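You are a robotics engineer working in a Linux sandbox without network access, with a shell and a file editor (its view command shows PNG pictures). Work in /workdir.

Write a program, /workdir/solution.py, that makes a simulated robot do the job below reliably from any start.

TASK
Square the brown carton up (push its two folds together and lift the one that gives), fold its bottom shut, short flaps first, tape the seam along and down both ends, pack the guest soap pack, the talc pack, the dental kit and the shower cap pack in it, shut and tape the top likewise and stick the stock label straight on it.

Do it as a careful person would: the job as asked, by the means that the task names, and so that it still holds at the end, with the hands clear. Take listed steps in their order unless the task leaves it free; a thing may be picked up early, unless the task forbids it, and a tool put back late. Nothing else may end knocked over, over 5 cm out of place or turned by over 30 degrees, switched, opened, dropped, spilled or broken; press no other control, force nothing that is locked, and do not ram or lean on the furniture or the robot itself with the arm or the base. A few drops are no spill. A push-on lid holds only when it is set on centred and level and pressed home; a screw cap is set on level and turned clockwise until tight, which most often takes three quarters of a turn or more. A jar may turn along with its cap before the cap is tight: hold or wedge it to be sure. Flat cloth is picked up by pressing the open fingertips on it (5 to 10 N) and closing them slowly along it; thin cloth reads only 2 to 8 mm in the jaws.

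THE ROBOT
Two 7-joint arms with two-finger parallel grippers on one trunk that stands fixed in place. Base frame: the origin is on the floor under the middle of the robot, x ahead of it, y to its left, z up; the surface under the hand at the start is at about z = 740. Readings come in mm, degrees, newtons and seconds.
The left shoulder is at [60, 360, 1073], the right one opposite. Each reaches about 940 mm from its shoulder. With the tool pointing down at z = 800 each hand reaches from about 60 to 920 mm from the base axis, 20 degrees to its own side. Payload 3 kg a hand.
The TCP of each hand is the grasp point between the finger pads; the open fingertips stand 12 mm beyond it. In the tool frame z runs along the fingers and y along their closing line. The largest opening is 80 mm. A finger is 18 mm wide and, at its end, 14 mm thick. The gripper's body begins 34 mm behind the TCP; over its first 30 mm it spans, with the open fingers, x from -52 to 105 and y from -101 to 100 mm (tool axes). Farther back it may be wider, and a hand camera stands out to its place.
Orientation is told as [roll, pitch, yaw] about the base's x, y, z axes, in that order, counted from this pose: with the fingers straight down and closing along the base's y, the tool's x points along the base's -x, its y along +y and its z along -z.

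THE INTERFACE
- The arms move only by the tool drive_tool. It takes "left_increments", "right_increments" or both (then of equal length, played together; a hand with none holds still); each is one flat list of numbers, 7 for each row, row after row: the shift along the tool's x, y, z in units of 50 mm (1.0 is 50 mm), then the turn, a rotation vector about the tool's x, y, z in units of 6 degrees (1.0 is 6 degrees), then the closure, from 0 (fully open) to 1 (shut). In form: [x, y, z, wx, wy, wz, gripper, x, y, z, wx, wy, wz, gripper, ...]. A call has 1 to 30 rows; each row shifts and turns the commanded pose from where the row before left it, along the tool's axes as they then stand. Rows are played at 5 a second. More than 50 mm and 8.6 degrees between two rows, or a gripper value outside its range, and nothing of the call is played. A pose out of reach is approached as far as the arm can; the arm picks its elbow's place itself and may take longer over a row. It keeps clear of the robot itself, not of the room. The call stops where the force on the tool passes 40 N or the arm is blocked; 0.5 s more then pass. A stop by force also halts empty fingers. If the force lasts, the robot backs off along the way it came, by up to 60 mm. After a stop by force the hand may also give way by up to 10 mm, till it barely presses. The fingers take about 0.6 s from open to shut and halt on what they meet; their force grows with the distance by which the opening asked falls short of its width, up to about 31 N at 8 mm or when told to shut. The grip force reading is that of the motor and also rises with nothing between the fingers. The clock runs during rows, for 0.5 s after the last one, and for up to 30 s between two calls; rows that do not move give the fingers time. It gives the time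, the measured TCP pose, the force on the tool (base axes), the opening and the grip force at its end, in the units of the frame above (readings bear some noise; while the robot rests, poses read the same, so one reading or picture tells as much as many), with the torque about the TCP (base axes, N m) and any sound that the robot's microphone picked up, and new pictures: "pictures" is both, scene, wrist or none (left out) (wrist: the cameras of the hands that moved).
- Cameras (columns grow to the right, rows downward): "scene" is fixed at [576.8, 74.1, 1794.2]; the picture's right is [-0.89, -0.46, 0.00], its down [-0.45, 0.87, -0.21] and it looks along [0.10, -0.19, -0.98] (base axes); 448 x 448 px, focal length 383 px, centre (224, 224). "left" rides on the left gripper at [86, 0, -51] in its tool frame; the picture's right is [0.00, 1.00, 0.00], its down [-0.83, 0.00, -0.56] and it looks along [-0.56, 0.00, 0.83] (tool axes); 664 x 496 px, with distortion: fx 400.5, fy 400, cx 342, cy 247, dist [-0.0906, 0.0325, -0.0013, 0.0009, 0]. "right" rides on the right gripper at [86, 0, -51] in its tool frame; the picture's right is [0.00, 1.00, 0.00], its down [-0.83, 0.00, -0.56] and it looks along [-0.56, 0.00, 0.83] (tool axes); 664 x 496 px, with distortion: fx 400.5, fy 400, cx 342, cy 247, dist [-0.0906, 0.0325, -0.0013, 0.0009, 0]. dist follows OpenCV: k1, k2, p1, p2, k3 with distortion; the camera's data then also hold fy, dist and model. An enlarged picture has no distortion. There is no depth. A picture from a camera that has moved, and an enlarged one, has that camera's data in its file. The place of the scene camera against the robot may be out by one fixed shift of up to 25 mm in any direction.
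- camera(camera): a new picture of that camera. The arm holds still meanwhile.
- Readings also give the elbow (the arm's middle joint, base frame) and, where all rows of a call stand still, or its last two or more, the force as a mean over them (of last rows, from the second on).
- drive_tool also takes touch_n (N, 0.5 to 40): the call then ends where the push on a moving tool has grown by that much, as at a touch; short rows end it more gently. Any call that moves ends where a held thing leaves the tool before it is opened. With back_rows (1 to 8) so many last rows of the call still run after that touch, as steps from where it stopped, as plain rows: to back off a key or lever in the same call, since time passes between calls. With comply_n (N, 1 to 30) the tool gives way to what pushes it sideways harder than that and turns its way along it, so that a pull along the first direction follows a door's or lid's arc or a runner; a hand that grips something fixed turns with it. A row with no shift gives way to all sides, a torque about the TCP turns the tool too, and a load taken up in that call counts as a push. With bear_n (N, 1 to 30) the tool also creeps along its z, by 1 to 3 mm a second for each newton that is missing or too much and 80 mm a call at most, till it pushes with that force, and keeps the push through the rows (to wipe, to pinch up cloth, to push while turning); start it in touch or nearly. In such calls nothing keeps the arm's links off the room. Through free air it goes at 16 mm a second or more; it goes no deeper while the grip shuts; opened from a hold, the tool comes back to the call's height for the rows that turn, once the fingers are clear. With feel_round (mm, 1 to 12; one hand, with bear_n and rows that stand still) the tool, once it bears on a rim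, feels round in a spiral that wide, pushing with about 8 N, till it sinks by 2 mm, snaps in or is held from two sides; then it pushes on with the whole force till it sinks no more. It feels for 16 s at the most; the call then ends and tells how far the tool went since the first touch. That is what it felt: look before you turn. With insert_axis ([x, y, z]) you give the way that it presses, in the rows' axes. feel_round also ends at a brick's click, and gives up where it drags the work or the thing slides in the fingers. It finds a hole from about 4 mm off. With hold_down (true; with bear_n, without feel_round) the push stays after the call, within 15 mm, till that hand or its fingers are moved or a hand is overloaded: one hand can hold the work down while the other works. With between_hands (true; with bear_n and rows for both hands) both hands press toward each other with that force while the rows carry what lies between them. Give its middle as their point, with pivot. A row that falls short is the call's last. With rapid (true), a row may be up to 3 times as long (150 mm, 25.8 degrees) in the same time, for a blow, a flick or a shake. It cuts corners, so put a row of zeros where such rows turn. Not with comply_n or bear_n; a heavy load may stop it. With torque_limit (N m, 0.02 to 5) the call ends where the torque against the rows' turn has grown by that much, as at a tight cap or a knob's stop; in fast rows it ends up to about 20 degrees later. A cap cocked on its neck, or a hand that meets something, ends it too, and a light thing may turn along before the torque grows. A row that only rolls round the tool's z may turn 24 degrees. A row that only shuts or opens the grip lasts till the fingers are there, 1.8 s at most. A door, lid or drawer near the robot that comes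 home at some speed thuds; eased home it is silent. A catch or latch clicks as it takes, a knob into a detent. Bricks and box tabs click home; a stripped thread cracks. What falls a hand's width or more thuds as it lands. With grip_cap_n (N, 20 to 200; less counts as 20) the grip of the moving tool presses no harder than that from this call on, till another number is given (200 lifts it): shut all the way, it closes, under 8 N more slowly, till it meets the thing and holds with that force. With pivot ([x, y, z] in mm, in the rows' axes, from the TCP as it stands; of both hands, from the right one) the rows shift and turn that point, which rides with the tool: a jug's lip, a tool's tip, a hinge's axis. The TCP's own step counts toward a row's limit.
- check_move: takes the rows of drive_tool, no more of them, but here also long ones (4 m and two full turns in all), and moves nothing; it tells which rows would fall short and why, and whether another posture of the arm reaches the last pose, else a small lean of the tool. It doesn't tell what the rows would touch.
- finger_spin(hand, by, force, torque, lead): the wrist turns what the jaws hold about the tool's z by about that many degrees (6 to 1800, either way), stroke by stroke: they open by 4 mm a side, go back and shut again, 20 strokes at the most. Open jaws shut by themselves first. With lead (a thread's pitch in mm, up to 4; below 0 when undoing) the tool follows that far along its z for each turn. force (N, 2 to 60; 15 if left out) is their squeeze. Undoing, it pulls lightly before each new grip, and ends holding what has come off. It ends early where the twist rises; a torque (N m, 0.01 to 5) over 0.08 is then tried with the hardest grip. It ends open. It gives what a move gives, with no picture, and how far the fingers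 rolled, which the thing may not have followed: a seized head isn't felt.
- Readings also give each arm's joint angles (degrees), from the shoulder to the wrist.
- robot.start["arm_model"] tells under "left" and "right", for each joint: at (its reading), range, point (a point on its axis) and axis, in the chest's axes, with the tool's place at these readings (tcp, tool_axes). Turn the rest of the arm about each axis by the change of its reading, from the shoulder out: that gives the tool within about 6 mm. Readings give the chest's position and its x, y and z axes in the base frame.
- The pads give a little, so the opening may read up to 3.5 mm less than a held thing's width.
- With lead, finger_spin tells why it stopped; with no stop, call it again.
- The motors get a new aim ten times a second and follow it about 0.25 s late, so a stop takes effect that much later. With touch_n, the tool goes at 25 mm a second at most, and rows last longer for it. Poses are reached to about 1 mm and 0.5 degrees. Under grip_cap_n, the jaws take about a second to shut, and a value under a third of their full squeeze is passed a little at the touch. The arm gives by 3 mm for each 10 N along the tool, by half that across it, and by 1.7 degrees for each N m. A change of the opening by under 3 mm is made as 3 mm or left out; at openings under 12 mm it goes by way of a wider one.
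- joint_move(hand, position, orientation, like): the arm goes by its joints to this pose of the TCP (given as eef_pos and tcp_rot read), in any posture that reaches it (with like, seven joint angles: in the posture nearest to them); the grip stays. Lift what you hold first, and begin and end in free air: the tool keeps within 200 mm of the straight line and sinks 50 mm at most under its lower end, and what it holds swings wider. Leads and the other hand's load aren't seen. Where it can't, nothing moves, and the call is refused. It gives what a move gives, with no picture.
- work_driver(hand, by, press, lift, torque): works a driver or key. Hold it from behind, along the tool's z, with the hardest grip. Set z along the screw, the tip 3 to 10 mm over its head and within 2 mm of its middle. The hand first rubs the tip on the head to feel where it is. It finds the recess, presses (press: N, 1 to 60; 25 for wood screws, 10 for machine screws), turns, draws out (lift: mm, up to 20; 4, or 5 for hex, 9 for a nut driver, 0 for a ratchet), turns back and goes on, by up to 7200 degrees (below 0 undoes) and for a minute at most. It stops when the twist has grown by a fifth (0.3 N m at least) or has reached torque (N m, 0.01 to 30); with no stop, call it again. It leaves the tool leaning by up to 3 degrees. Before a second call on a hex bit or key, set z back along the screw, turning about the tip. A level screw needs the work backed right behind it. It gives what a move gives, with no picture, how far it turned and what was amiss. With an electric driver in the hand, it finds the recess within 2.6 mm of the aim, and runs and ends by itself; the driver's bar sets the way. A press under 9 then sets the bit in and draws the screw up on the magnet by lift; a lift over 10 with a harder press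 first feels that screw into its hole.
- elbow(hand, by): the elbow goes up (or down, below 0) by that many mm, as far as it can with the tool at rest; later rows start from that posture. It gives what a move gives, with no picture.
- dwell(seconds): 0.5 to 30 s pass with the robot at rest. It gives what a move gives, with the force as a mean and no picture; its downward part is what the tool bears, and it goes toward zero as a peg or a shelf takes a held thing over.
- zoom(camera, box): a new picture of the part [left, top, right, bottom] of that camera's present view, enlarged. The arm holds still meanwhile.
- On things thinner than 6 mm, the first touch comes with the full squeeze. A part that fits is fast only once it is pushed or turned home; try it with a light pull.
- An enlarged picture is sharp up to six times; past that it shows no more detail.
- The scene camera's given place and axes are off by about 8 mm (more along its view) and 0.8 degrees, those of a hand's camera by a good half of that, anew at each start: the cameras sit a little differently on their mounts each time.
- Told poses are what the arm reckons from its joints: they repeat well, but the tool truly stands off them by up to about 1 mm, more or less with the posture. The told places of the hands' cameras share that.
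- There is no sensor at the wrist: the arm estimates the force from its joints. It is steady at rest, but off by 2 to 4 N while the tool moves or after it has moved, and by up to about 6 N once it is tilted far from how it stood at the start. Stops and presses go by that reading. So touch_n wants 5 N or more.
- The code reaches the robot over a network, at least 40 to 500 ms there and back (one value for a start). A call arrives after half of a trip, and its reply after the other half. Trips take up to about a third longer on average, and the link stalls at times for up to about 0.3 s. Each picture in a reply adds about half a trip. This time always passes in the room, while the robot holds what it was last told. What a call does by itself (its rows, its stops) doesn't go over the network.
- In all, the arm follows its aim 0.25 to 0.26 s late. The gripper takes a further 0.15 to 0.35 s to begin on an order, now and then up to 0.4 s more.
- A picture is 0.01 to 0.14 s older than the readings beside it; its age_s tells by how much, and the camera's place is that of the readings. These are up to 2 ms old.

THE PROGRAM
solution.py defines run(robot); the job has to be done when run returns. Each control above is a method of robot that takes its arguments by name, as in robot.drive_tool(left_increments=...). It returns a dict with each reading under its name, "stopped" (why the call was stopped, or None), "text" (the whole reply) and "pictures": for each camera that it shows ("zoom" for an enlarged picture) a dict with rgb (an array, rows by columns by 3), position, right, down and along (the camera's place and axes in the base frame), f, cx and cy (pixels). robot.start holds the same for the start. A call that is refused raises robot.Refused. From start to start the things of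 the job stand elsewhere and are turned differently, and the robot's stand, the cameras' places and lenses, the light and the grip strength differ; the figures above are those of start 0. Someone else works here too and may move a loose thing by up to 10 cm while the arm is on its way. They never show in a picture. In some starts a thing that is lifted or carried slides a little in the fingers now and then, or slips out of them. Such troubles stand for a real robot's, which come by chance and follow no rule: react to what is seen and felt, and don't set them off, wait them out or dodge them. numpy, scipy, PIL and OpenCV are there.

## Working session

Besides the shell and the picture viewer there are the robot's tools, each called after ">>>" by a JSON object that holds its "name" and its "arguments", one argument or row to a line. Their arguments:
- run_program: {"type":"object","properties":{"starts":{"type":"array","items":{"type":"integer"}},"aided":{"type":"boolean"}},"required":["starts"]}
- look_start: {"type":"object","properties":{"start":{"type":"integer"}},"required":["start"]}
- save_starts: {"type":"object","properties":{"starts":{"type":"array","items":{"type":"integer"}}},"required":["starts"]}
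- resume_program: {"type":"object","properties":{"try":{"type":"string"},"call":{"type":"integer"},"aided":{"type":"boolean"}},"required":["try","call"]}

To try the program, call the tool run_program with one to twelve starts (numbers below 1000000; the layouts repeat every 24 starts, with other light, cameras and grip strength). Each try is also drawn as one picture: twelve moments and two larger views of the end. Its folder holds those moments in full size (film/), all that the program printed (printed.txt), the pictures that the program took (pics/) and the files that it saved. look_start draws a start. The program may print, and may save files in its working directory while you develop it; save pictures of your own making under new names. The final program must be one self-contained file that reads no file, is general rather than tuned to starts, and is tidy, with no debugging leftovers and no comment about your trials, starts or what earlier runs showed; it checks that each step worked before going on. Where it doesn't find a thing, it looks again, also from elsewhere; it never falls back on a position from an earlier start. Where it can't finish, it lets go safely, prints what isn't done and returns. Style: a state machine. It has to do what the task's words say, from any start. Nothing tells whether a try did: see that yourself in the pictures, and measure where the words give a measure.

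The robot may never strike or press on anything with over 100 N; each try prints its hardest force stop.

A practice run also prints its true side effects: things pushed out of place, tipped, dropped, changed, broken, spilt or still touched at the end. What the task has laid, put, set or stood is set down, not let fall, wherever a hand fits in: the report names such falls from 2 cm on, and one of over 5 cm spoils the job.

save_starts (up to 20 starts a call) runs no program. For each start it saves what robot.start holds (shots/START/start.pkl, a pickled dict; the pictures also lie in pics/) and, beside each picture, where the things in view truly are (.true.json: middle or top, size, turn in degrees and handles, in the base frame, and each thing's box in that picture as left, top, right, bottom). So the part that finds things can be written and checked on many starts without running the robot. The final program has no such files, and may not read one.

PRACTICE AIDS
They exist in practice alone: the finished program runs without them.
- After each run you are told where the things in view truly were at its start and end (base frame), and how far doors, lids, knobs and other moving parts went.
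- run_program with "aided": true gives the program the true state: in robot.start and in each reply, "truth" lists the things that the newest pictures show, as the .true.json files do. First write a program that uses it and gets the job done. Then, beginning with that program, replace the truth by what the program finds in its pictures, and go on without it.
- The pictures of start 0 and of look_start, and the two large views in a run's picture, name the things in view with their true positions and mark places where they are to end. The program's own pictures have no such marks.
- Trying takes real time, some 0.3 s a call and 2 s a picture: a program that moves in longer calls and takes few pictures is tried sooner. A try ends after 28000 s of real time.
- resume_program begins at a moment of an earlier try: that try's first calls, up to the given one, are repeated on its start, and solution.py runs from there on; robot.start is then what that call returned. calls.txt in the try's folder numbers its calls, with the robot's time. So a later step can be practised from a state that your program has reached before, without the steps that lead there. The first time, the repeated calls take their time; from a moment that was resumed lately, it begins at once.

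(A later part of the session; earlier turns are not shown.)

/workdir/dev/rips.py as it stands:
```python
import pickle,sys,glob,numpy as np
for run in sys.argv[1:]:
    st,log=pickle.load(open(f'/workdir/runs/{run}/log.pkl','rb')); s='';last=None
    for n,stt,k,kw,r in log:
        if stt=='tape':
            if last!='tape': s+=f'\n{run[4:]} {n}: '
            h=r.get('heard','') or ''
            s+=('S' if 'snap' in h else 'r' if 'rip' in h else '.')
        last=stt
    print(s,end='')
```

>>> {"name": "run_program", "arguments": {
  "starts": [24,29,30,32,33,35,36,38,39,40],
  "aided": true
}}

```text
start 24: the program ran to its end; ended at 906 s after 422 calls; force stops 0; side effects: none; picture: runs/093_start24/film.png
truly, at the start (base frame, mm): brown carton middle [736.0, -215.0, 742.0], turned -87.0 degrees; guest soap pack middle [600.0, 36.0, 756.0], turned -112.0 degrees; brown carton inside top [692.0, -217.0, 818.0], turned -87.0 degrees; talc pack middle [702.0, 232.0, 757.0], turned 49.0 degrees; dental kit middle [717.0, -20.0, 754.0], turned -122.0 degrees; shower cap pack middle [586.0, 151.0, 754.0], turned 29.0 degrees; stock label middle [843.0, 124.0, 815.0], turned -56.0 degrees; brown carton front bottom flap middle [647.0, -220.0, 742.0], turned to 0.0 degrees (shut 90.0, open 0.0); brown carton left bottom flap middle [649.0, -185.0, 748.0], turned to 0.0 degrees (shut 90.0, open 0.0); brown carton back bottom flap middle [656.0, -370.0, 751.0], turned to 0.0 degrees (shut 90.0, open 0.0); brown carton left wall middle [734.0, -180.0, 748.0], turned to 2.0 degrees (shut 90.0, open 0.0); brown carton back wall middle [745.0, -364.0, 751.0], turned to 178.0 degrees (shut 90.0, open 0.0); brown carton left top flap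 middle [819.0, -175.0, 748.0], turned to 0.0 degrees (shut 90.0, open 0.0); brown carton front top flap middle [825.0, -209.0, 742.0], turned to 0.0 degrees (shut 90.0, open 0.0); brown carton back top flap middle [834.0, -359.0, 751.0], turned to 0.0 degrees (shut 90.0, open 0.0); label feeder middle [865.0, 139.0, 777.0], turned -56.0 degrees
truly, at the end (base frame, mm): brown carton middle [651.0, -223.0, 792.0], turned -179.0 degrees; stock label middle [650.0, -109.0, 845.0], turned -90.0 degrees; brown carton back top flap middle [648.0, -108.0, 843.0], turned to 90.2 degrees (shut 90.0, open 0.0); brown carton front top flap middle [651.0, -185.0, 843.0], turned to 90.1 degrees (shut 90.0, open 0.0); brown carton back wall middle [647.0, -70.0, 792.0], turned to 90.9 degrees (shut 90.0, open 0.0); brown carton left top flap middle [723.0, -146.0, 839.0], turned to 89.9 degrees (shut 90.0, open 0.0); brown carton right top flap middle [576.0, -147.0, 839.0], turned to 89.9 degrees (shut 90.0, open 0.0); brown carton left wall middle [761.0, -145.0, 792.0], turned to 89.1 degrees (shut 90.0, open 0.0); brown carton right wall middle [537.0, -148.0, 792.0], turned to 89.1 degrees (shut 90.0, open 0.0); brown carton back bottom flap middle [648.0, -108.0, 742.0], turned to 90.0 degrees (shut 90.0, open 0.0); brown carton front bottom flap middle [651.0, -185.0, 742.0], turned to 90.0 degrees (shut 90.0, open 0.0); label feeder middle [865.0, 138.0, 777.0], turned -55.0 degrees; blue tape gun middle [747.0, -602.0, 769.0], turned -2.0 degrees
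truly, parts that move: brown carton front bottom flap turns from 90 (shut) to 0 (open) degrees: 0 at the start, -0.1 to 90.3 on the way, 90 at the end; brown carton left bottom flap turns from 90 (shut) to 0 (open) degrees: 0 at the start, 0 to 142.2 on the way, 89.7 at the end; brown carton back bottom flap turns from 90 (shut) to 0 (open) degrees: 0 at the start, 0 to 90.3 on the way, 90 at the end; brown carton left wall turns from 90 (shut) to 0 (open) degrees: 2 at the start, 2 to 135 on the way, 89.1 at the end; brown carton back wall turns from 90 (shut) to 0 (open) degrees: 178 at the start, 45 to 178 on the way, 90.9 at the end; brown carton left top flap turns from 90 (shut) to 0 (open) degrees: 0 at the start, -75.4 to 138.7 on the way, 89.9 at the end; brown carton front top flap turns from 90 (shut) to 0 (open) degrees: 0 at the start, -73.9 to 90.3 on the way, 90.1 at the end; brown carton back top flap turns from 90 (shut) to 0 (open) degrees: 0 at the start, -75.1 to 90.3 on the way, 90.2 at the end
END 421 905.2

start 29: the program ran to its end; ended at 899 s after 418 calls; force stops 0; side effects: none; picture: runs/093_start29/film.png
truly, at the start (base frame, mm): brown carton middle [690.0, -199.0, 742.0], turned -75.0 degrees; guest soap pack middle [602.0, -16.0, 756.0], turned -75.0 degrees; brown carton inside top [647.0, -211.0, 818.0], turned -75.0 degrees; talc pack middle [665.0, 276.0, 757.0], turned 142.0 degrees; dental kit middle [676.0, 85.0, 754.0], turned -8.0 degrees; shower cap pack middle [560.0, 112.0, 754.0], turned 180.0 degrees; stock label middle [839.0, 35.0, 815.0], turned -67.0 degrees; brown carton left bottom flap middle [599.0, -187.0, 748.0], turned to 0.0 degrees (shut 90.0, open 0.0); brown carton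 front bottom flap middle [604.0, -222.0, 742.0], turned to 0.0 degrees (shut 90.0, open 0.0); brown carton left wall middle [681.0, -165.0, 748.0], turned to 2.0 degrees (shut 90.0, open 0.0); brown carton back bottom flap middle [642.0, -367.0, 751.0], turned to 0.0 degrees (shut 90.0, open 0.0); brown carton back wall middle [728.0, -345.0, 751.0], turned to 178.0 degrees (shut 90.0, open 0.0); brown carton left top flap middle [764.0, -144.0, 748.0], turned to 0.0 degrees (shut 90.0, open 0.0); brown carton front top flap middle [776.0, -177.0, 742.0], turned to 0.0 degrees (shut 90.0, open 0.0); label feeder middle [862.0, 45.0, 777.0], turned -67.0 degrees; brown carton back top flap middle [814.0, -322.0, 751.0], turned to 0.0 degrees (shut 90.0, open 0.0)
truly, at the end (base frame, mm): brown carton middle [604.0, -260.0, 792.0], turned -180.0 degrees; stock label middle [606.0, -146.0, 845.0], turned -90.0 degrees; brown carton back top flap middle [601.0, -144.0, 843.0], turned to 90.2 degrees (shut 90.0, open 0.0); brown carton front top flap middle [604.0, -222.0, 843.0], turned to 90.2 degrees (shut 90.0, open 0.0); brown carton back wall middle [601.0, -106.0, 792.0], turned to 91.0 degrees (shut 90.0, open 0.0); brown carton left top flap middle [676.0, -183.0, 839.0], turned to 89.9 degrees (shut 90.0, open 0.0); brown carton right top flap middle [529.0, -183.0, 839.0], turned to 89.9 degrees (shut 90.0, open 0.0); brown carton left wall middle [714.0, -182.0, 792.0], turned to 89.0 degrees (shut 90.0, open 0.0); brown carton right wall middle [490.0, -183.0, 792.0], turned to 89.0 degrees (shut 90.0, open 0.0); brown carton back bottom flap middle [601.0, -144.0, 742.0], turned to 90.0 degrees (shut 90.0, open 0.0); brown carton front bottom flap middle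 [604.0, -222.0, 742.0], turned to 90.0 degrees (shut 90.0, open 0.0); blue tape gun middle [683.0, -614.0, 769.0], turned -4.0 degrees; label feeder middle [863.0, 45.0, 777.0], turned -66.0 degrees
truly, parts that move: brown carton left bottom flap turns from 90 (shut) to 0 (open) degrees: 0 at the start, 0 to 143.8 on the way, 89.7 at the end; brown carton front bottom flap turns from 90 (shut) to 0 (open) degrees: 0 at the start, 0 to 90.3 on the way, 90 at the end; brown carton left wall turns from 90 (shut) to 0 (open) degrees: 2 at the start, 2 to 135 on the way, 89 at the end; brown carton back bottom flap turns from 90 (shut) to 0 (open) degrees: 0 at the start, 0 to 90.3 on the way, 90 at the end; brown carton back wall turns from 90 (shut) to 0 (open) degrees: 178 at the start, 45 to 178 on the way, 91 at the end; brown carton left top flap turns from 90 (shut) to 0 (open) degrees: 0 at the start, -74.8 to 138.7 on the way, 89.9 at the end; brown carton front top flap turns from 90 (shut) to 0 (open) degrees: 0 at the start, -73.6 to 90.3 on the way, 90.2 at the end; brown carton back top flap turns from 90 (shut) to 0 (open) degrees: 0 at the start, -74.5 to 90.3 on the way, 90.2 at the end
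END 417 898.0

start 30: the program ran to its end; ended at 901 s after 433 calls; force stops 0; side effects: none; picture: runs/093_start30/film.png
truly, at the start (base frame, mm): brown carton middle [594.0, -94.0, 742.0], turned -78.0 degrees; guest soap pack middle [638.0, 109.0, 756.0], turned 29.0 degrees; brown carton inside top [551.0, -104.0, 818.0], turned -78.0 degrees; talc pack middle [518.0, 127.0, 757.0], turned -121.0 degrees; dental kit middle [556.0, 240.0, 754.0], turned -16.0 degrees; shower cap pack middle [693.0, 293.0, 754.0], turned 89.0 degrees; stock label middle [818.0, 93.0, 815.0], turned -61.0 degrees; brown carton back wall middle [625.0, -241.0, 751.0], turned to 178.0 degrees (shut 90.0, open 0.0); brown carton back top flap middle [712.0, -223.0, 751.0], turned to 0.0 degrees (shut 90.0, open 0.0); brown carton front top flap middle [681.0, -76.0, 742.0], turned to 0.0 degrees (shut 90.0, open 0.0); brown carton left wall middle [587.0, -60.0, 748.0], turned to 2.0 degrees (shut 90.0, open 0.0); brown carton left top flap middle [670.0, -43.0, 748.0], turned to 0.0 degrees (shut 90.0, open 0.0); brown carton back bottom flap middle [538.0, -259.0, 751.0], turned to 0.0 degrees (shut 90.0, open 0.0); brown carton front bottom flap middle [508.0, -113.0, 742.0], turned to 0.0 degrees (shut 90.0, open 0.0); brown carton left bottom flap middle [504.0, -78.0, 748.0], turned to 0.0 degrees (shut 90.0, open 0.0); blue tape gun middle [701.0, -497.0, 769.0], turned 4.0 degrees
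truly, at the end (base frame, mm): brown carton middle [618.0, -223.0, 792.0], turned -179.0 degrees; stock label middle [612.0, -112.0, 845.0], turned -90.0 degrees; brown carton back top flap middle [613.0, -107.0, 843.0], turned to 90.2 degrees (shut 90.0, open 0.0); brown carton front top flap middle [617.0, -184.0, 843.0], turned to 90.2 degrees (shut 90.0, open 0.0); brown carton back wall middle [612.0, -69.0, 792.0], turned to 91.0 degrees (shut 90.0, open 0.0); brown carton left top flap middle [689.0, -145.0, 839.0], turned to 89.9 degrees (shut 90.0, open 0.0); brown carton right top flap middle [541.0, -147.0, 839.0], turned to 89.9 degrees (shut 90.0, open 0.0); blue tape gun middle [712.0, -499.0, 769.0], turned 4.0 degrees; brown carton left wall middle [727.0, -143.0, 792.0], turned to 89.0 degrees (shut 90.0, open 0.0); brown carton right wall middle [503.0, -148.0, 792.0], turned to 89.0 degrees (shut 90.0, open 0.0); brown carton back bottom flap middle [613.0, -107.0, 742.0], turned to 90.0 degrees (shut 90.0, open 0.0); brown carton front bottom flap middle [617.0, -184.0, 742.0], turned to 90.0 degrees (shut 90.0, open 0.0); label feeder middle [841.0, 105.0, 777.0], turned -61.0 degrees
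truly, parts that move: brown carton back wall turns from 90 (shut) to 0 (open) degrees: 178 at the start, 45 to 178 on the way, 91 at the end; brown carton back top flap turns from 90 (shut) to 0 (open) degrees: 0 at the start, -75.4 to 90.3 on the way, 90.2 at the end; brown carton front top flap turns from 90 (shut) to 0 (open) degrees: 0 at the start, -72.3 to 90.3 on the way, 90.2 at the end; brown carton left wall turns from 90 (shut) to 0 (open) degrees: 2 at the start, 2 to 135 on the way, 89 at the end; brown carton left top flap turns from 90 (shut) to 0 (open) degrees: 0 at the start, -74.2 to 138.6 on the way, 89.9 at the end; brown carton back bottom flap turns from 90 (shut) to 0 (open) degrees: 0 at the start, 0 to 90.3 on the way, 90 at the end; brown carton front bottom flap turns from 90 (shut) to 0 (open) degrees: 0 at the start, 0 to 90.3 on the way, 90 at the end; brown carton left bottom flap turns from 90 (shut) to 0 (open) degrees: 0 at the start, 0 to 143.5 on the way, 89.7 at the end
END 432 900.6

start 32: the program ran to its end; ended at 1621 s after 831 calls; force stops 0; side effects: none; picture: runs/093_start32/film.png
truly, at the start (base frame, mm): brown carton middle [720.0, -225.0, 742.0], turned -90.0 degrees; guest soap pack middle [591.0, 10.0, 756.0], turned 14.0 degrees; brown carton inside top [675.0, -225.0, 818.0], turned -90.0 degrees; talc pack middle [849.0, 150.0, 757.0], turned -114.0 degrees; dental kit middle [690.0, 10.0, 754.0], turned -93.0 degrees; shower cap pack middle [732.0, 177.0, 754.0], turned 44.0 degrees; stock label middle [845.0, 0.0, 815.0], turned -90.0 degrees; brown carton front bottom flap middle [631.0, -225.0, 742.0], turned to 0.0 degrees (shut 90.0, open 0.0); brown carton left bottom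 flap middle [635.0, -190.0, 748.0], turned to 0.0 degrees (shut 90.0, open 0.0); brown carton back bottom flap middle [631.0, -375.0, 751.0], turned to 0.0 degrees (shut 90.0, open 0.0); brown carton right bottom flap middle [635.0, -410.0, 744.0], turned to -0.0 degrees (shut 90.0, open 0.0); label feeder middle [871.0, 0.0, 777.0], turned -90.0 degrees; brown carton left wall middle [720.0, -190.0, 748.0], turned to 2.0 degrees (shut 90.0, open 0.0); brown carton back wall middle [720.0, -375.0, 751.0], turned to 178.0 degrees (shut 90.0, open 0.0); brown carton left top flap middle [805.0, -190.0, 748.0], turned to 0.0 degrees (shut 90.0, open 0.0); brown carton front top flap middle [809.0, -225.0, 742.0], turned to 0.0 degrees (shut 90.0, open 0.0)
truly, at the end (base frame, mm): brown carton middle [653.0, -234.0, 792.0], turned -178.0 degrees; stock label middle [845.0, 0.0, 815.0], turned -90.0 degrees; brown carton back top flap middle [647.0, -118.0, 843.0], turned to 90.3 degrees (shut 90.0, open 0.0); brown carton front top flap middle [651.0, -196.0, 843.0], turned to 90.2 degrees (shut 90.0, open 0.0); brown carton back wall middle [645.0, -80.0, 792.0], turned to 90.7 degrees (shut 90.0, open 0.0); brown carton left top flap middle [723.0, -154.0, 839.0], turned to 90.0 degrees (shut 90.0, open 0.0); brown carton right top flap middle [575.0, -160.0, 839.0], turned to 90.0 degrees (shut 90.0, open 0.0); brown carton left wall middle [761.0, -152.0, 792.0], turned to 89.3 degrees (shut 90.0, open 0.0); brown carton right wall middle [537.0, -161.0, 792.0], turned to 89.3 degrees (shut 90.0, open 0.0); brown carton back bottom flap middle [647.0, -118.0, 742.0], turned to 90.0 degrees (shut 90.0, open 0.0); brown carton front bottom flap middle [651.0,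 -196.0, 742.0], turned to 90.0 degrees (shut 90.0, open 0.0); label feeder middle [871.0, 0.0, 777.0], turned -90.0 degrees; blue tape gun middle [747.0, -639.0, 769.0], turned 9.0 degrees
truly, parts that move: brown carton front bottom flap turns from 90 (shut) to 0 (open) degrees: 0 at the start, -0.1 to 90.3 on the way, 90 at the end; brown carton left bottom flap turns from 90 (shut) to 0 (open) degrees: 0 at the start, 0 to 145.7 on the way, 89.7 at the end; brown carton back bottom flap turns from 90 (shut) to 0 (open) degrees: 0 at the start, 0 to 90.3 on the way, 90 at the end; brown carton right bottom flap turns from 90 (shut) to 0 (open) degrees: -0 at the start, -0 to 142.2 on the way, 89.7 at the end; brown carton left wall turns from 90 (shut) to 0 (open) degrees: 2 at the start, 2 to 135 on the way, 89.3 at the end; brown carton back wall turns from 90 (shut) to 0 (open) degrees: 178 at the start, 45 to 178 on the way, 90.7 at the end; brown carton left top flap turns from 90 (shut) to 0 (open) degrees: 0 at the start, -74.8 to 138.7 on the way, 90 at the end; brown carton front top flap turns from 90 (shut) to 0 (open) degrees: 0 at the start, -73.5 to 90.3 on the way, 90.2 at the end
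Not done: shut and tape the top; stick the label on
END 830 1621.3

start 33: the program ran to its end; ended at 1013 s after 495 calls; force stops 0; side effects: none; picture: runs/093_start33/film.png
truly, at the start (base frame, mm): brown carton middle [658.0, -192.0, 742.0], turned -72.0 degrees; guest soap pack middle [776.0, 188.0, 756.0], turned 74.0 degrees; brown carton inside top [616.0, -205.0, 818.0], turned -72.0 degrees; talc pack middle [631.0, 105.0, 757.0], turned -171.0 degrees; dental kit middle [675.0, 0.0, 754.0], turned 168.0 degrees; shower cap pack middle [671.0, 191.0, 754.0], turned 153.0 degrees; stock label middle [877.0, 26.0, 815.0], turned -94.0 degrees; brown carton front bottom flap middle [574.0, -219.0, 742.0], turned to 0.0 degrees (shut 90.0, open 0.0); brown carton left bottom flap middle [567.0, -184.0, 748.0], turned to 0.0 degrees (shut 90.0, open 0.0); brown carton back bottom flap middle [619.0, -362.0, 751.0], turned to 0.0 degrees (shut 90.0, open 0.0); brown carton back wall middle [704.0, -335.0, 751.0], turned to 178.0 degrees (shut 90.0, open 0.0); brown carton left wall middle [648.0, -158.0, 748.0], turned to 2.0 degrees (shut 90.0, open 0.0); brown carton front top flap middle [743.0, -165.0, 742.0], turned to 0.0 degrees (shut 90.0, open 0.0); brown carton left top flap middle [728.0, -133.0, 748.0], turned to 0.0 degrees (shut 90.0, open 0.0); brown carton back top flap middle [789.0, -308.0, 751.0], turned to 0.0 degrees (shut 90.0, open 0.0); blue tape gun middle [729.0, -622.0, 769.0], turned 11.0 degrees
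truly, at the end (base frame, mm): brown carton middle [649.0, -225.0, 792.0], turned -179.0 degrees; stock label middle [641.0, -114.0, 845.0], turned -90.0 degrees; brown carton front top flap middle [648.0, -187.0, 843.0], turned to 90.1 degrees (shut 90.0, open 0.0); brown carton back top flap middle [644.0, -110.0, 843.0], turned to 90.2 degrees (shut 90.0, open 0.0); brown carton back wall middle [643.0, -71.0, 792.0], turned to 91.0 degrees (shut 90.0, open 0.0); brown carton left top flap middle [720.0, -147.0, 839.0], turned to 89.9 degrees (shut 90.0, open 0.0); brown carton right top flap middle [573.0, -149.0, 839.0], turned to 89.9 degrees (shut 90.0, open 0.0); brown carton left wall middle [758.0, -146.0, 792.0], turned to 89.0 degrees (shut 90.0, open 0.0); brown carton right wall middle [534.0, -151.0, 792.0], turned to 89.0 degrees (shut 90.0, open 0.0); brown carton front bottom flap middle [648.0, -187.0, 742.0], turned to 90.0 degrees (shut 90.0, open 0.0); brown carton back bottom flap middle [644.0, -110.0, 742.0], turned to 90.0 degrees (shut 90.0, open 0.0); label feeder middle [901.0, 25.0, 777.0], turned -94.0 degrees; blue tape gun middle [739.0, -623.0, 769.0], turned 9.0 degrees; leaflet middle [1038.0, -338.0, 873.0], turned -83.0 degrees
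truly, parts that move: brown carton front bottom flap turns from 90 (shut) to 0 (open) degrees: 0 at the start, 0 to 90.3 on the way, 90 at the end; brown carton left bottom flap turns from 90 (shut) to 0 (open) degrees: 0 at the start, 0 to 141.8 on the way, 89.7 at the end; brown carton back bottom flap turns from 90 (shut) to 0 (open) degrees: 0 at the start, 0 to 90.3 on the way, 90 at the end; brown carton back wall turns from 90 (shut) to 0 (open) degrees: 178 at the start, 45.6 to 178 on the way, 91 at the end; brown carton left wall turns from 90 (shut) to 0 (open) degrees: 2 at the start, 2 to 134.4 on the way, 89 at the end; brown carton front top flap turns from 90 (shut) to 0 (open) degrees: 0 at the start, -74.5 to 90.3 on the way, 90.1 at the end; brown carton left top flap turns from 90 (shut) to 0 (open) degrees: 0 at the start, -75.3 to 138.7 on the way, 89.9 at the end; brown carton back top flap turns from 90 (shut) to 0 (open) degrees: 0 at the start, -74.2 to 90.3 on the way, 90.2 at the end
Trouble in clear_space: the dental kit is not in the fingers
Trouble in clear_space: the dental kit does not lie still
Trouble in clear_space: the dental kit does not lie still
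Trouble in clear_space: the dental kit does not lie still
Trouble in clear_space: the dental kit does not lie still
END 494 1011.6

start 35: the program ran to its end; ended at 939 s after 413 calls; force stops 0; side effects: none; picture: runs/093_start35/film.png
truly, at the start (base frame, mm): brown carton middle [670.0, -225.0, 742.0], turned -90.0 degrees; guest soap pack middle [571.0, -33.0, 756.0], turned -84.0 degrees; brown carton inside top [625.0, -225.0, 818.0], turned -90.0 degrees; talc pack middle [740.0, 181.0, 757.0], turned -56.0 degrees; dental kit middle [597.0, 138.0, 754.0], turned 81.0 degrees; shower cap pack middle [510.0, 119.0, 754.0], turned 9.0 degrees; stock label middle [795.0, 0.0, 815.0], turned -90.0 degrees; brown carton back bottom flap middle [581.0, -375.0, 751.0], turned to 0.0 degrees (shut 90.0, open 0.0); brown carton front bottom flap middle [581.0, -225.0, 742.0], turned to 0.0 degrees (shut 90.0, open 0.0); brown carton back wall middle [670.0, -375.0, 751.0], turned to 178.0 degrees (shut 90.0, open 0.0); brown carton left bottom flap middle [585.0, -190.0, 748.0], turned to 0.0 degrees (shut 90.0, open 0.0); brown carton left wall middle [670.0, -190.0, 748.0], turned to 2.0 degrees (shut 90.0, open 0.0); brown carton back top flap middle [759.0, -375.0, 751.0], turned to 0.0 degrees (shut 90.0, open 0.0); label feeder middle [821.0, 0.0, 777.0], turned -90.0 degrees; brown carton front top flap middle [759.0, -225.0, 742.0], turned to 0.0 degrees (shut 90.0, open 0.0); brown carton left top flap middle [755.0, -190.0, 748.0], turned to 0.0 degrees (shut 90.0, open 0.0)
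truly, at the end (base frame, mm): brown carton middle [615.0, -268.0, 792.0], turned -180.0 degrees; stock label middle [621.0, -155.0, 845.0], turned -90.0 degrees; brown carton front top flap middle [614.0, -229.0, 843.0], turned to 90.1 degrees (shut 90.0, open 0.0); brown carton back top flap middle [613.0, -152.0, 843.0], turned to 90.1 degrees (shut 90.0, open 0.0); brown carton back wall middle [613.0, -114.0, 792.0], turned to 90.4 degrees (shut 90.0, open 0.0); brown carton left top flap middle [687.0, -190.0, 839.0], turned to 89.8 degrees (shut 90.0, open 0.0); brown carton right top flap middle [540.0, -191.0, 839.0], turned to 89.8 degrees (shut 90.0, open 0.0); label feeder middle [821.0, 0.0, 777.0], turned -90.0 degrees; brown carton left wall middle [725.0, -190.0, 792.0], turned to 89.6 degrees (shut 90.0, open 0.0); brown carton right wall middle [502.0, -192.0, 792.0], turned to 89.6 degrees (shut 90.0, open 0.0); brown carton front bottom flap middle [614.0, -229.0, 742.0], turned to 90.0 degrees (shut 90.0, open 0.0); brown carton back bottom flap middle [613.0, -152.0, 742.0], turned to 90.0 degrees (shut 90.0, open 0.0); blue tape gun middle [692.0, -635.0, 769.0], turned 9.0 degrees
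truly, parts that move: brown carton back bottom flap turns from 90 (shut) to 0 (open) degrees: 0 at the start, 0 to 90.3 on the way, 90 at the end; brown carton front bottom flap turns from 90 (shut) to 0 (open) degrees: 0 at the start, -0.1 to 90.3 on the way, 90 at the end; brown carton back wall turns from 90 (shut) to 0 (open) degrees: 178 at the start, 45 to 178 on the way, 90.4 at the end; brown carton left bottom flap turns from 90 (shut) to 0 (open) degrees: 0 at the start, 0 to 140.6 on the way, 89.7 at the end; brown carton left wall turns from 90 (shut) to 0 (open) degrees: 2 at the start, 2 to 135 on the way, 89.6 at the end; brown carton back top flap turns from 90 (shut) to 0 (open) degrees: 0 at the start, -74.6 to 90.3 on the way, 90.1 at the end; brown carton front top flap turns from 90 (shut) to 0 (open) degrees: 0 at the start, -73.4 to 90.3 on the way, 90.1 at the end; brown carton left top flap turns from 90 (shut) to 0 (open) degrees: 0 at the start, -75.3 to 138.8 on the way, 89.8 at the end
END 412 937.4

start 36: the program ran to its end; ended at 926 s after 443 calls; force stops 0; side effects: none; picture: runs/093_start36/film.png
truly, at the start (base frame, mm): brown carton middle [649.0, -259.0, 742.0], turned -53.0 degrees; guest soap pack middle [628.0, -17.0, 756.0], turned 15.0 degrees; brown carton inside top [614.0, -286.0, 818.0], turned -53.0 degrees; talc pack middle [771.0, 229.0, 757.0], turned -144.0 degrees; dental kit middle [752.0, 30.0, 754.0], turned 83.0 degrees; shower cap pack middle [597.0, 79.0, 754.0], turned -2.0 degrees; stock label middle [838.0, -17.0, 815.0], turned -82.0 degrees; brown carton left bottom flap middle [560.0, -282.0, 748.0], turned to 0.0 degrees (shut 90.0, open 0.0); brown carton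 front bottom flap middle [578.0, -313.0, 742.0], turned to 0.0 degrees (shut 90.0, open 0.0); brown carton left wall middle [628.0, -231.0, 748.0], turned to 2.0 degrees (shut 90.0, open 0.0); brown carton left top flap middle [695.0, -179.0, 748.0], turned to 0.0 degrees (shut 90.0, open 0.0); brown carton back bottom flap middle [669.0, -432.0, 751.0], turned to 0.0 degrees (shut 90.0, open 0.0); brown carton front top flap middle [720.0, -205.0, 742.0], turned to 0.0 degrees (shut 90.0, open 0.0); label feeder middle [864.0, -13.0, 777.0], turned -82.0 degrees; brown carton back wall middle [740.0, -378.0, 751.0], turned to 178.0 degrees (shut 90.0, open 0.0); brown carton back top flap middle [811.0, -324.0, 751.0], turned to 0.0 degrees (shut 90.0, open 0.0)
truly, at the end (base frame, mm): brown carton middle [620.0, -262.0, 792.0], turned -179.0 degrees; stock label middle [628.0, -148.0, 845.0], turned -90.0 degrees; brown carton front top flap middle [620.0, -224.0, 843.0], turned to 90.2 degrees (shut 90.0, open 0.0); brown carton back top flap middle [617.0, -146.0, 843.0], turned to 90.2 degrees (shut 90.0, open 0.0); brown carton back wall middle [616.0, -108.0, 792.0], turned to 90.9 degrees (shut 90.0, open 0.0); brown carton left top flap middle [692.0, -184.0, 839.0], turned to 89.9 degrees (shut 90.0, open 0.0); brown carton right top flap middle [544.0, -186.0, 839.0], turned to 89.9 degrees (shut 90.0, open 0.0); brown carton left wall middle [730.0, -183.0, 792.0], turned to 89.1 degrees (shut 90.0, open 0.0); brown carton right wall middle [506.0, -186.0, 792.0], turned to 89.1 degrees (shut 90.0, open 0.0); brown carton front bottom flap middle [620.0, -224.0, 742.0], turned to 90.0 degrees (shut 90.0, open 0.0); brown carton back bottom flap middle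 [617.0, -146.0, 742.0], turned to 90.0 degrees (shut 90.0, open 0.0); label feeder middle [864.0, -13.0, 777.0], turned -82.0 degrees; blue tape gun middle [771.0, -601.0, 769.0], turned 9.0 degrees
truly, parts that move: brown carton left bottom flap turns from 90 (shut) to 0 (open) degrees: 0 at the start, 0 to 144.2 on the way, 89.7 at the end; brown carton front bottom flap turns from 90 (shut) to 0 (open) degrees: 0 at the start, 0 to 90.3 on the way, 90 at the end; brown carton left wall turns from 90 (shut) to 0 (open) degrees: 2 at the start, 2 to 135 on the way, 89.1 at the end; brown carton left top flap turns from 90 (shut) to 0 (open) degrees: 0 at the start, -76.4 to 138.7 on the way, 89.9 at the end; brown carton back bottom flap turns from 90 (shut) to 0 (open) degrees: 0 at the start, 0 to 90.3 on the way, 90 at the end; brown carton front top flap turns from 90 (shut) to 0 (open) degrees: 0 at the start, -73.7 to 90.3 on the way, 90.2 at the end; brown carton back wall turns from 90 (shut) to 0 (open) degrees: 178 at the start, 45 to 178 on the way, 90.9 at the end; brown carton back top flap turns from 90 (shut) to 0 (open) degrees: 0 at the start, -75.5 to 90.3 on the way, 90.2 at the end
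END 442 925.5

start 38: the program ran to its end; ended at 1281 s after 604 calls; force stops 0; side effects: none; picture: runs/093_start38/film.png
truly, at the start (base frame, mm): guest soap pack middle [512.0, 101.0, 756.0], turned -105.0 degrees; brown carton inside top [575.0, -144.0, 818.0], turned -109.0 degrees; talc pack middle [754.0, 230.0, 757.0], turned 79.0 degrees; dental kit middle [659.0, 90.0, 754.0], turned 25.0 degrees; shower cap pack middle [613.0, 194.0, 754.0], turned -9.0 degrees; stock label middle [801.0, 35.0, 815.0], turned -65.0 degrees; brown carton back bottom flap middle [485.0, -272.0, 751.0], turned to 0.0 degrees (shut 90.0, open 0.0); brown carton back wall middle [569.0, -301.0, 751.0], turned to 178.0 degrees (shut 90.0, open 0.0); brown carton front bottom flap middle [533.0, -130.0, 742.0], turned to 0.0 degrees (shut 90.0, open 0.0); brown carton left bottom flap middle [548.0, -98.0, 748.0], turned to 0.0 degrees (shut 90.0, open 0.0); brown carton left wall middle [629.0, -126.0, 748.0], turned to 2.0 degrees (shut 90.0, open 0.0); brown carton back top flap middle [653.0, -329.0, 751.0], turned to 0.0 degrees (shut 90.0, open 0.0); brown carton front top flap middle [701.0, -188.0, 742.0], turned to 0.0 degrees (shut 90.0, open 0.0); brown carton left top flap middle [709.0, -153.0, 748.0], turned to 0.0 degrees (shut 90.0, open 0.0); label feeder middle [824.0, 46.0, 777.0], turned -65.0 degrees
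truly, at the end (base frame, mm): brown carton middle [606.0, -265.0, 792.0], turned -179.0 degrees; stock label middle [611.0, -153.0, 845.0], turned -90.0 degrees; brown carton back top flap middle [602.0, -149.0, 843.0], turned to 90.2 degrees (shut 90.0, open 0.0); brown carton front top flap middle [606.0, -227.0, 843.0], turned to 90.1 degrees (shut 90.0, open 0.0); brown carton back wall middle [602.0, -111.0, 792.0], turned to 91.0 degrees (shut 90.0, open 0.0); brown carton left top flap middle [678.0, -187.0, 839.0], turned to 89.9 degrees (shut 90.0, open 0.0); brown carton right top flap middle [530.0, -189.0, 839.0], turned to 89.9 degrees (shut 90.0, open 0.0); blue tape gun middle [682.0, -556.0, 769.0], turned 31.0 degrees; brown carton left wall middle [716.0, -186.0, 792.0], turned to 89.0 degrees (shut 90.0, open 0.0); brown carton right wall middle [492.0, -190.0, 792.0], turned to 89.0 degrees (shut 90.0, open 0.0); brown carton back bottom flap middle [602.0, -149.0, 742.0], turned to 90.0 degrees (shut 90.0, open 0.0); label feeder middle [825.0, 46.0, 777.0], turned -65.0 degrees; brown carton front bottom flap middle [606.0, -227.0, 742.0], turned to 90.0 degrees (shut 90.0, open 0.0)
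truly, parts that move: brown carton back bottom flap turns from 90 (shut) to 0 (open) degrees: 0 at the start, 0 to 90.3 on the way, 90 at the end; brown carton back wall turns from 90 (shut) to 0 (open) degrees: 178 at the start, 45 to 178 on the way, 91 at the end; brown carton front bottom flap turns from 90 (shut) to 0 (open) degrees: 0 at the start, -0.1 to 90.3 on the way, 90 at the end; brown carton left bottom flap turns from 90 (shut) to 0 (open) degrees: 0 at the start, 0 to 141.9 on the way, 89.7 at the end; brown carton left wall turns from 90 (shut) to 0 (open) degrees: 2 at the start, 2 to 135 on the way, 89 at the end; brown carton back top flap turns from 90 (shut) to 0 (open) degrees: 0 at the start, -74.3 to 90.3 on the way, 90.2 at the end; brown carton front top flap turns from 90 (shut) to 0 (open) degrees: 0 at the start, -73.8 to 90.3 on the way, 90.1 at the end; brown carton left top flap turns from 90 (shut) to 0 (open) degrees: 0 at the start, -75 to 138.7 on the way, 89.9 at the end
Trouble in clear_space: stopped in row 4 (left hand): the held thing left the tool; the commanded pose is now the measured one
Trouble in tape: the tape does not stick to the carton
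Trouble in tape: stopped in row 8 (right hand): the held thing left the tool; the commanded pose is now the measured one
END 603 1279.7

start 39: the program ran to its end; ended at 958 s after 453 calls; force stops 0; side effects: none; picture: runs/093_start39/film.png
truly, at the start (base frame, mm): brown carton middle [620.0, -314.0, 742.0], turned -94.0 degrees; guest soap pack middle [531.0, -100.0, 756.0], turned 155.0 degrees; brown carton inside top [576.0, -310.0, 818.0], turned -94.0 degrees; talc pack middle [699.0, 97.0, 757.0], turned -67.0 degrees; dental kit middle [698.0, -131.0, 754.0], turned 23.0 degrees; shower cap pack middle [603.0, 108.0, 754.0], turned -85.0 degrees; stock label middle [818.0, 18.0, 815.0], turned -114.0 degrees; brown carton left bottom flap middle [538.0, -272.0, 748.0], turned to 0.0 degrees (shut 90.0, open 0.0); brown carton front bottom flap middle [531.0, -307.0, 742.0], turned to 0.0 degrees (shut 90.0, open 0.0); brown carton back bottom flap middle [520.0, -456.0, 751.0], turned to 0.0 degrees (shut 90.0, open 0.0); brown carton left wall middle [623.0, -279.0, 748.0], turned to 2.0 degrees (shut 90.0, open 0.0); brown carton back wall middle [608.0, -463.0, 751.0], turned to 178.0 degrees (shut 90.0, open 0.0); label feeder middle [841.0, 7.0, 777.0], turned -114.0 degrees; brown carton left top flap middle [707.0, -285.0, 748.0], turned to 0.0 degrees (shut 90.0, open 0.0); brown carton front top flap middle [709.0, -321.0, 742.0], turned to 0.0 degrees (shut 90.0, open 0.0); brown carton back top flap middle [697.0, -470.0, 751.0], turned to 0.0 degrees (shut 90.0, open 0.0)
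truly, at the end (base frame, mm): brown carton middle [618.0, -229.0, 792.0], turned 180.0 degrees; stock label middle [625.0, -115.0, 845.0], turned -91.0 degrees; brown carton front top flap middle [618.0, -191.0, 843.0], turned to 90.2 degrees (shut 90.0, open 0.0); brown carton back top flap middle [615.0, -114.0, 843.0], turned to 90.2 degrees (shut 90.0, open 0.0); brown carton back wall middle [615.0, -76.0, 792.0], turned to 91.1 degrees (shut 90.0, open 0.0); brown carton left top flap middle [690.0, -153.0, 839.0], turned to 89.9 degrees (shut 90.0, open 0.0); brown carton right top flap middle [543.0, -152.0, 839.0], turned to 89.9 degrees (shut 90.0, open 0.0); brown carton left wall middle [728.0, -152.0, 792.0], turned to 88.9 degrees (shut 90.0, open 0.0); brown carton right wall middle [505.0, -152.0, 792.0], turned to 88.9 degrees (shut 90.0, open 0.0); brown carton front bottom flap middle [618.0, -191.0, 742.0], turned to 90.0 degrees (shut 90.0, open 0.0); brown carton back bottom flap middle [615.0, -114.0, 742.0], turned to 90.0 degrees (shut 90.0, open 0.0); label feeder middle [842.0, 7.0, 777.0], turned -114.0 degrees; leaflet middle [962.0, -304.0, 873.0], turned -91.0 degrees
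truly, parts that move: brown carton left bottom flap turns from 90 (shut) to 0 (open) degrees: 0 at the start, 0 to 143.1 on the way, 89.7 at the end; brown carton front bottom flap turns from 90 (shut) to 0 (open) degrees: 0 at the start, -0.2 to 90.3 on the way, 90 at the end; brown carton back bottom flap turns from 90 (shut) to 0 (open) degrees: 0 at the start, 0 to 90.3 on the way, 90 at the end; brown carton left wall turns from 90 (shut) to 0 (open) degrees: 2 at the start, 2 to 135 on the way, 88.9 at the end; brown carton back wall turns from 90 (shut) to 0 (open) degrees: 178 at the start, 45 to 178 on the way, 91.1 at the end; brown carton left top flap turns from 90 (shut) to 0 (open) degrees: 0 at the start, -73.8 to 138.8 on the way, 89.9 at the end; brown carton front top flap turns from 90 (shut) to 0 (open) degrees: 0 at the start, -73.8 to 90.3 on the way, 90.2 at the end; brown carton back top flap turns from 90 (shut) to 0 (open) degrees: 0 at the start, -75.8 to 90.3 on the way, 90.2 at the end
Trouble in set_walls: there is nothing to press on
END 452 957.5

start 40: the program ran to its end; ended at 1529 s after 755 calls; force stops 0; side effects: none; picture: runs/093_start40/film.png
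truly, at the start (base frame, mm): guest soap pack middle [416.0, 75.0, 756.0], turned 44.0 degrees; brown carton inside top [437.0, -159.0, 818.0], turned -107.0 degrees; talc pack middle [543.0, 147.0, 757.0], turned -74.0 degrees; dental kit middle [680.0, -105.0, 754.0], turned -58.0 degrees; shower cap pack middle [638.0, 232.0, 754.0], turned 30.0 degrees; stock label middle [648.0, 53.0, 815.0], turned -84.0 degrees; label feeder middle [674.0, 55.0, 777.0], turned -84.0 degrees; brown carton back wall middle [435.0, -315.0, 751.0], turned to 178.0 degrees (shut 90.0, open 0.0); brown carton back top flap middle [520.0, -342.0, 751.0], turned to 0.0 degrees (shut 90.0, open 0.0); brown carton back bottom flap middle [350.0, -289.0, 751.0], turned to 0.0 degrees (shut 90.0, open 0.0); brown carton front top flap middle [564.0, -198.0, 742.0], turned to 0.0 degrees (shut 90.0, open 0.0); brown carton left wall middle [490.0, -139.0, 748.0], turned to 2.0 degrees (shut 90.0, open 0.0); brown carton left top flap middle [571.0, -164.0, 748.0], turned to 0.0 degrees (shut 90.0, open 0.0); brown carton front bottom flap middle [394.0, -146.0, 742.0], turned to 0.0 degrees (shut 90.0, open 0.0); brown carton left bottom flap middle [408.0, -114.0, 748.0], turned to 0.0 degrees (shut 90.0, open 0.0); blue tape gun middle [545.0, -591.0, 769.0], turned 10.0 degrees
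truly, at the end (base frame, mm): brown carton middle [567.0, -227.0, 792.0], turned -128.0 degrees; dental kit middle [514.0, -181.0, 817.0], turned -38.0 degrees; shower cap pack middle [513.0, -183.0, 789.0], turned -38.0 degrees; stock label middle [648.0, 53.0, 815.0], turned -84.0 degrees; brown carton front top flap middle [543.0, -208.0, 866.0], turned to 53.2 degrees (shut 90.0, open 0.0); brown carton back top flap middle [469.0, -152.0, 866.0], turned to 53.3 degrees (shut 90.0, open 0.0); brown carton back wall middle [445.0, -133.0, 792.0], turned to 90.5 degrees (shut 90.0, open 0.0); leaflet middle [875.0, -304.0, 873.0], turned -83.0 degrees; brown carton left top flap middle [552.0, -122.0, 841.0], turned to 87.5 degrees (shut 90.0, open 0.0); brown carton right top flap middle [461.0, -238.0, 841.0], turned to 87.5 degrees (shut 90.0, open 0.0); brown carton left wall middle [575.0, -92.0, 792.0], turned to 89.5 degrees (shut 90.0, open 0.0); brown carton right wall middle [437.0, -268.0, 792.0], turned to 89.5 degrees (shut 90.0, open 0.0); brown carton front bottom flap middle [537.0, -203.0, 742.0], turned to 90.0 degrees (shut 90.0, open 0.0); brown carton back bottom flap middle [475.0, -157.0, 742.0], turned to 90.0 degrees (shut 90.0, open 0.0); brown carton right bottom flap middle [461.0, -238.0, 745.0], turned to 89.7 degrees (shut 90.0, open 0.0); blue tape gun middle [548.0, -604.0, 769.0], turned 6.0 degrees
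truly, parts that move: brown carton back wall turns from 90 (shut) to 0 (open) degrees: 178 at the start, 45 to 178 on the way, 90.5 at the end; brown carton back top flap turns from 90 (shut) to 0 (open) degrees: 0 at the start, -74 to 90.3 on the way, 53.3 at the end; brown carton back bottom flap turns from 90 (shut) to 0 (open) degrees: 0 at the start, 0 to 90.3 on the way, 90 at the end; brown carton front top flap turns from 90 (shut) to 0 (open) degrees: 0 at the start, -73 to 90.3 on the way, 53.2 at the end; brown carton left wall turns from 90 (shut) to 0 (open) degrees: 2 at the start, 2 to 135 on the way, 89.5 at the end; brown carton left top flap turns from 90 (shut) to 0 (open) degrees: 0 at the start, -74.8 to 138.6 on the way, 87.5 at the end; brown carton front bottom flap turns from 90 (shut) to 0 (open) degrees: 0 at the start, -0.1 to 90.3 on the way, 90 at the end; brown carton left bottom flap turns from 90 (shut) to 0 (open) degrees: 0 at the start, 0 to 141.5 on the way, 89.7 at the end
Trouble in tape: a hand cannot reach its place
Trouble in tape: a hand cannot reach its place
Trouble in tape: the tape does not stick to the carton
Trouble in tape: the tape does not stick to the carton
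Trouble in tape: a hand cannot reach its place
Trouble in tape: a hand cannot reach its place
Trouble in tape: a hand cannot reach its place
Trouble in tape: a hand cannot reach its place
Not done: shut and tape the top; stick the label on
END 754 1529.3
```

```bash
cd /workdir; python3 dev/rips.py 093_start24 093_start29 093_start30 093_start32 093_start33 093_start35 093_start36 093_start38 093_start39 093_start40; echo; echo; grep -o 'cut_tape=[0-9]*' runs/093_start*/log.txt | awk -F'[/:=]' '{a[$2]=a[$2]" "$5} END{for(k in a) print k,a[k]}' | sort; sed -n '/\[flip/,$p' runs/093_start32/log.txt | sed 's/ true c[^]]*] h[^]]*]//g; s/ roller [^]]*]//g' | cut -c1-520 | tail -22
```

```text
start24 125: ..........r..r.....r.r......r...r.r....S.........
start24 327: ........r..r.....r.r.......r...r.r....S.........
start29 114: .......r..r.....r.r.......r.....r.r.....S.........
start29 320: ..........r..r.....r.rr......r...r.r....S.........
start30 129: .......r....r.....rr.......r...r..r....S.........
start30 337: .......r....r....r.r.......r....r.r..S..S......
start32 144: .......r...r....r.r.......r....r..r....S.........
start32 356: ..........r....r....r.rr......r...r.S....S.........
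start32 438: .........r....r....r.r.......r...r.S....S.........
start32 518: .........r....r....r.r.......r...r.rS...S.........
start32 598: .........r....r....r.rr......r...r.S....S.........
start32 689: .........r....r.....rr.......r...r.S....S.........
start32 770: .........r....r....r.r.......r...r.S....S.........
start33 195: ........r.r.....r.r.......r.....r.r....S.........
start33 397: .......r..r.....r.r.......r....r.r.....S.........
start35 113: ......r..r.....rr......r......r.r.....S.........
start35 318: ........r..r.....r.r......r...r.r....S.........
start36 136: ..........r.r.....rr.......r...r.r.....S.........
start36 345: ........r..r.....rr........r...r.r.....S.........
start38 137: ..................
start38 232: .......r.r....r.r......r.....r.r....S.........
start38 434: ..
start38 509: .........r..r.r...rr.......r...r.r....S.........
start39 150: ......r.r.....rr.......r.....r.r.....S.........
start39 355: .......r..r.....rr.......r.....r.r....S.........
start40 120: ........r.r.....r.r........r.
start40 192: ........r..r.r...r.r.......r.
start40 264: ......r.r.....rr.......r.....r.r.....S.........
start40 472: ..................
start40 535: ..................
start40 598: .
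start40 642: .
start40 686: .
start40 730: .

093_start24  48 48
093_start29  52 48
093_start30  48 40
093_start32  48 48 48 48 48 48 48
093_start33  48 52
093_start35  52 48
093_start36  52 52
093_start38  48 48
093_start39  52 48
093_start40  52
 shows=1.000[flip 197] between_hands=0.559 between_hands=11.722[check_flip 206]  fits 0.37 0.57  fits 0.55 0.55  C [ 680. -154.] -1 s=0.55 a=90 e=[2.7 2.1] -0.9 W=88.9 B[. . . 90] T[0 -0 1 1] t90
 shows=0.066[splay 212][check_splay 216]  fits 0.52 0.52  C [ 679. -152.] -3 s=0.52 a=90 e=[2.3 1.4] -1.8 W=88.9 B[. . 90 .] T[0 -0 -36 -37] t90
 flap_edges=0.184[turn_carton 219][check_place 226]  fits 0.54 0.54  C [ 621. -158.] -3 s=0.54 a=90 e=[2.2 2.3] -1.9 W=88.9 B[90 90 . .] T[-0 -0 -36 -37] t90
[splay 229][check_splay 233]  fits 0.53 0.53  C [ 620. -155.] -5 s=0.53 a=90 e=[1.8 1.3] -1.4 W=88.9 B[90 90 . .] T[-37 -37 -36 -37] t90
 flap_edges=0.090[pack 236]  pack talc [819. 202.] 67 (88, 48, 34) s=0.68[check_pack 250]  fits 0.50 0.50  C [ 621. -157.] -5 s=0.50 a=90 e=[ 3.1 -1. ] -0.8 W=88.9 B[90 90 . .] T[-37 -37 -36 -37] t90 tal=[-62, 13, 24]t0
 shows=0.172[pack 253]  pack gues [596. 139.] 0 (84, 54, 32) s=0.64[check_pack 267]  fits 0.54 0.54  C [ 624. -167.] -10 s=0.54 a=90 e=[0.6 0.4] -1.4 W=88.9 B[90 90 . .] T[-37 -37 -36 -37] t90 tal=[-70, 12, 24]t0 gue=[3, 4, 20]t0
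 shows=0.159[pack 270]  pack show [733. 176.] 43 (70, 50, 28) s=0.54  pack show [733. 176.] 43 (70, 50, 28) s=0.67  pack show [732. 177.] 43 (70, 50, 28) s=0.59[check_pack 289]  fits 0.54 0.54  C [ 626. -168.] -10 s=0.54 a=90 e=[ 1.9 -0.6] -1.4 W=88.9 B[90 90 . .] T[-37 -37 -36 -37] t90 tal=[-70, 12, 24]t0 gue=[3, 4, 20]t0 sho=[3, 9, 50]t0
 shows=0.138[pack 292]  pack dent [618. 239.] -1 (125, 36, 28) s=0.71[check_pack 306]  fits 0.53 0.53  C [ 626. -168.] -10 s=0.53 a=90 e=[ 1.9 -0.6] -1.4 W=88.9 B[90 90 . .] T[-37 -37 -36 -37] t90 tal=[-70, 12, 24]t0 gue=[3, 4, 20]t0 sho=[3, 9, 50]t0 den=[2, 9, 78]t0
 shows=0.189[fold_short 309][check_short_flaps 315]  fits 0.53 0.53  C [ 626. -167.] -10 s=0.53 a=90 e=[2.3 1.2] -1.9 W=88.9 B[90 . . .] T[84 86 -36 -37] t90 tal=[-70, 13, 24]t0 gue=[3, 4, 19]t0 sho=[3, 9, 49]t0 den=[2, 9, 77]t0
 shows=1.000 shows=1.000 flap_edges=0.324[turn_carton 318][check_place 326]  fits 0.51 0.51  C [ 638. -160.] 0 s=0.51 a=90 e=[3. 0.] 0.0 W=88.9 B[. . 90 90] T[84 86 -36 -30] t90 tal=[-70, 12, 24]t0 gue=[3, 3, 19]t0 sho=[3, 9, 49]t0 den=[2, 8, 77]t0
[fold_long 329][take_gun 346]  gun [ 742. -636.] 9 s=0.84[tape 355] slip 0.5 s=0.65 slip 2.3 s=0.71 slip 0.0 s=0.76 slip -0.1 s=0.71 cut_tape=48.000 slip 0.3 s=0.65[check_gun 406]  gun [ 748. -635.] 9 s=0.83[check_tape 408]  fits 0.56 0.56  C [ 640. -158.] 0 s=0.56 a=90 e=[1.9 0.3] 0.3 W=89.3 B[. . 90 90] T[90 90 90 90] t90 tal=[-70, 11, 24]t0 gue=[4, 3, 19]t0 sho=[3, 8, 49]t0 den=[2, 8, 77]t0
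[fold_long 412][take_gun 428]  gun [ 747. -635.] 9 s=0.83[tape 437] slip 1.1 s=0.61 slip 2.4 s=0.66 slip 0.0 s=0.80 slip 0.4 s=0.72 cut_tape=48.000 slip -0.3 s=0.66[check_gun 487]  gun [ 753. -634.] 9 s=0.84[check_tape 489]  fits 0.55 0.55  C [ 642. -157.] 1 s=0.55 a=90 e=[2.8 0. ] -0.4 W=89.3 B[. . 90 90] T[90 90 90 90] t90 tal=[-70, 13, 24]t0 gue=[3, 4, 19]t0 sho=[3, 9, 49]t0 den=[2, 9, 77]t0
[fold_long 492][take_gun 508]  gun [ 753. -634.] 9 s=0.83[tape 517] slip 1.5 s=0.63 slip 1.8 s=0.67 slip 0.4 s=0.76 slip 0.1 s=0.71 cut_tape=48.000 slip -0.0 s=0.67[check_gun 567]  gun [ 759. -634.] 9 s=0.83[check_tape 569]  fits 0.58 0.58  C [ 645. -157.] 1 s=0.58 a=90 e=[2.8 0.1] -0.1 W=89.3 B[. . 90 90] T[90 90 90 90] t90 tal=[-70, 12, 24]t0 gue=[3, 4, 19]t0 sho=[3, 9, 49]t0 den=[2, 9, 77]t0
[fold_long 572][take_gun 588]  gun [ 759. -634.] 9 s=0.83[tape 597] slip 2.4 s=0.60 slip 1.1 s=0.65 slip -0.2 s=0.75 slip 0.1 s=0.72 cut_tape=48.000 slip 0.1 s=0.67[check_gun 647]  gun [ 764. -634.] 8 s=0.84[fetch_gun 649][check_gun 658]  gun [ 738. -639.] 9 s=0.84[check_tape 660]  fits 0.55 0.55  C [ 648. -157.] 2 s=0.55 a=90 e=[4.1 0.2] -0.4 W=89.3 B[. . 90 90] T[90 90 90 90] t90 tal=[-71, 13, 24]t0 gue=[2, 4, 19]t0 sho=[2, 9, 49]t0 den=[1, 9, 77]t0
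[fold_long 663][take_gun 679]  gun [ 738. -639.] 9 s=0.84[tape 688] slip 0.6 s=0.65 slip 2.3 s=0.66 slip -0.1 s=0.76 slip 0.5 s=0.68 cut_tape=48.000 slip -0.8 s=0.64[check_gun 738]  gun [ 743. -638.] 9 s=0.83[check_tape 740]  fits 0.55 0.55  C [ 650. -157.] 2 s=0.55 a=90 e=[3.4 0.2] -0.1 W=89.3 B[. . 90 90] T[90 90 90 90] t90 tal=[-70, 12, 24]t0 gue=[3, 4, 19]t0 sho=[2, 9, 49]t0 den=[2, 9, 77]t0
[fold_long 744][take_gun 760]  gun [ 743. -639.] 9 s=0.83[tape 769] slip 0.7 s=0.62 slip 2.3 s=0.66 slip 0.3 s=0.75 slip -0.1 s=0.72 cut_tape=48.000 slip -0.3 s=0.61[check_gun 819]  gun [ 749. -639.] 9 s=0.83[check_tape 821]  fits 0.56 0.56  C [ 652. -157.] 2 s=0.56 a=90 e=[2.6 0.3] 0.2 W=89.3 B[. . 90 90] T[90 90 90 90] t90 tal=[-69, 11, 24]t0 gue=[4, 4, 19]t0 sho=[3, 9, 49]t0 den=[3, 8, 77]t0
[give_up 824]Not done: shut and tape the top; stick the label on
END 830 1621.3
W=89.3 B[. . 90 90] T[90 90 90 90] t90
```

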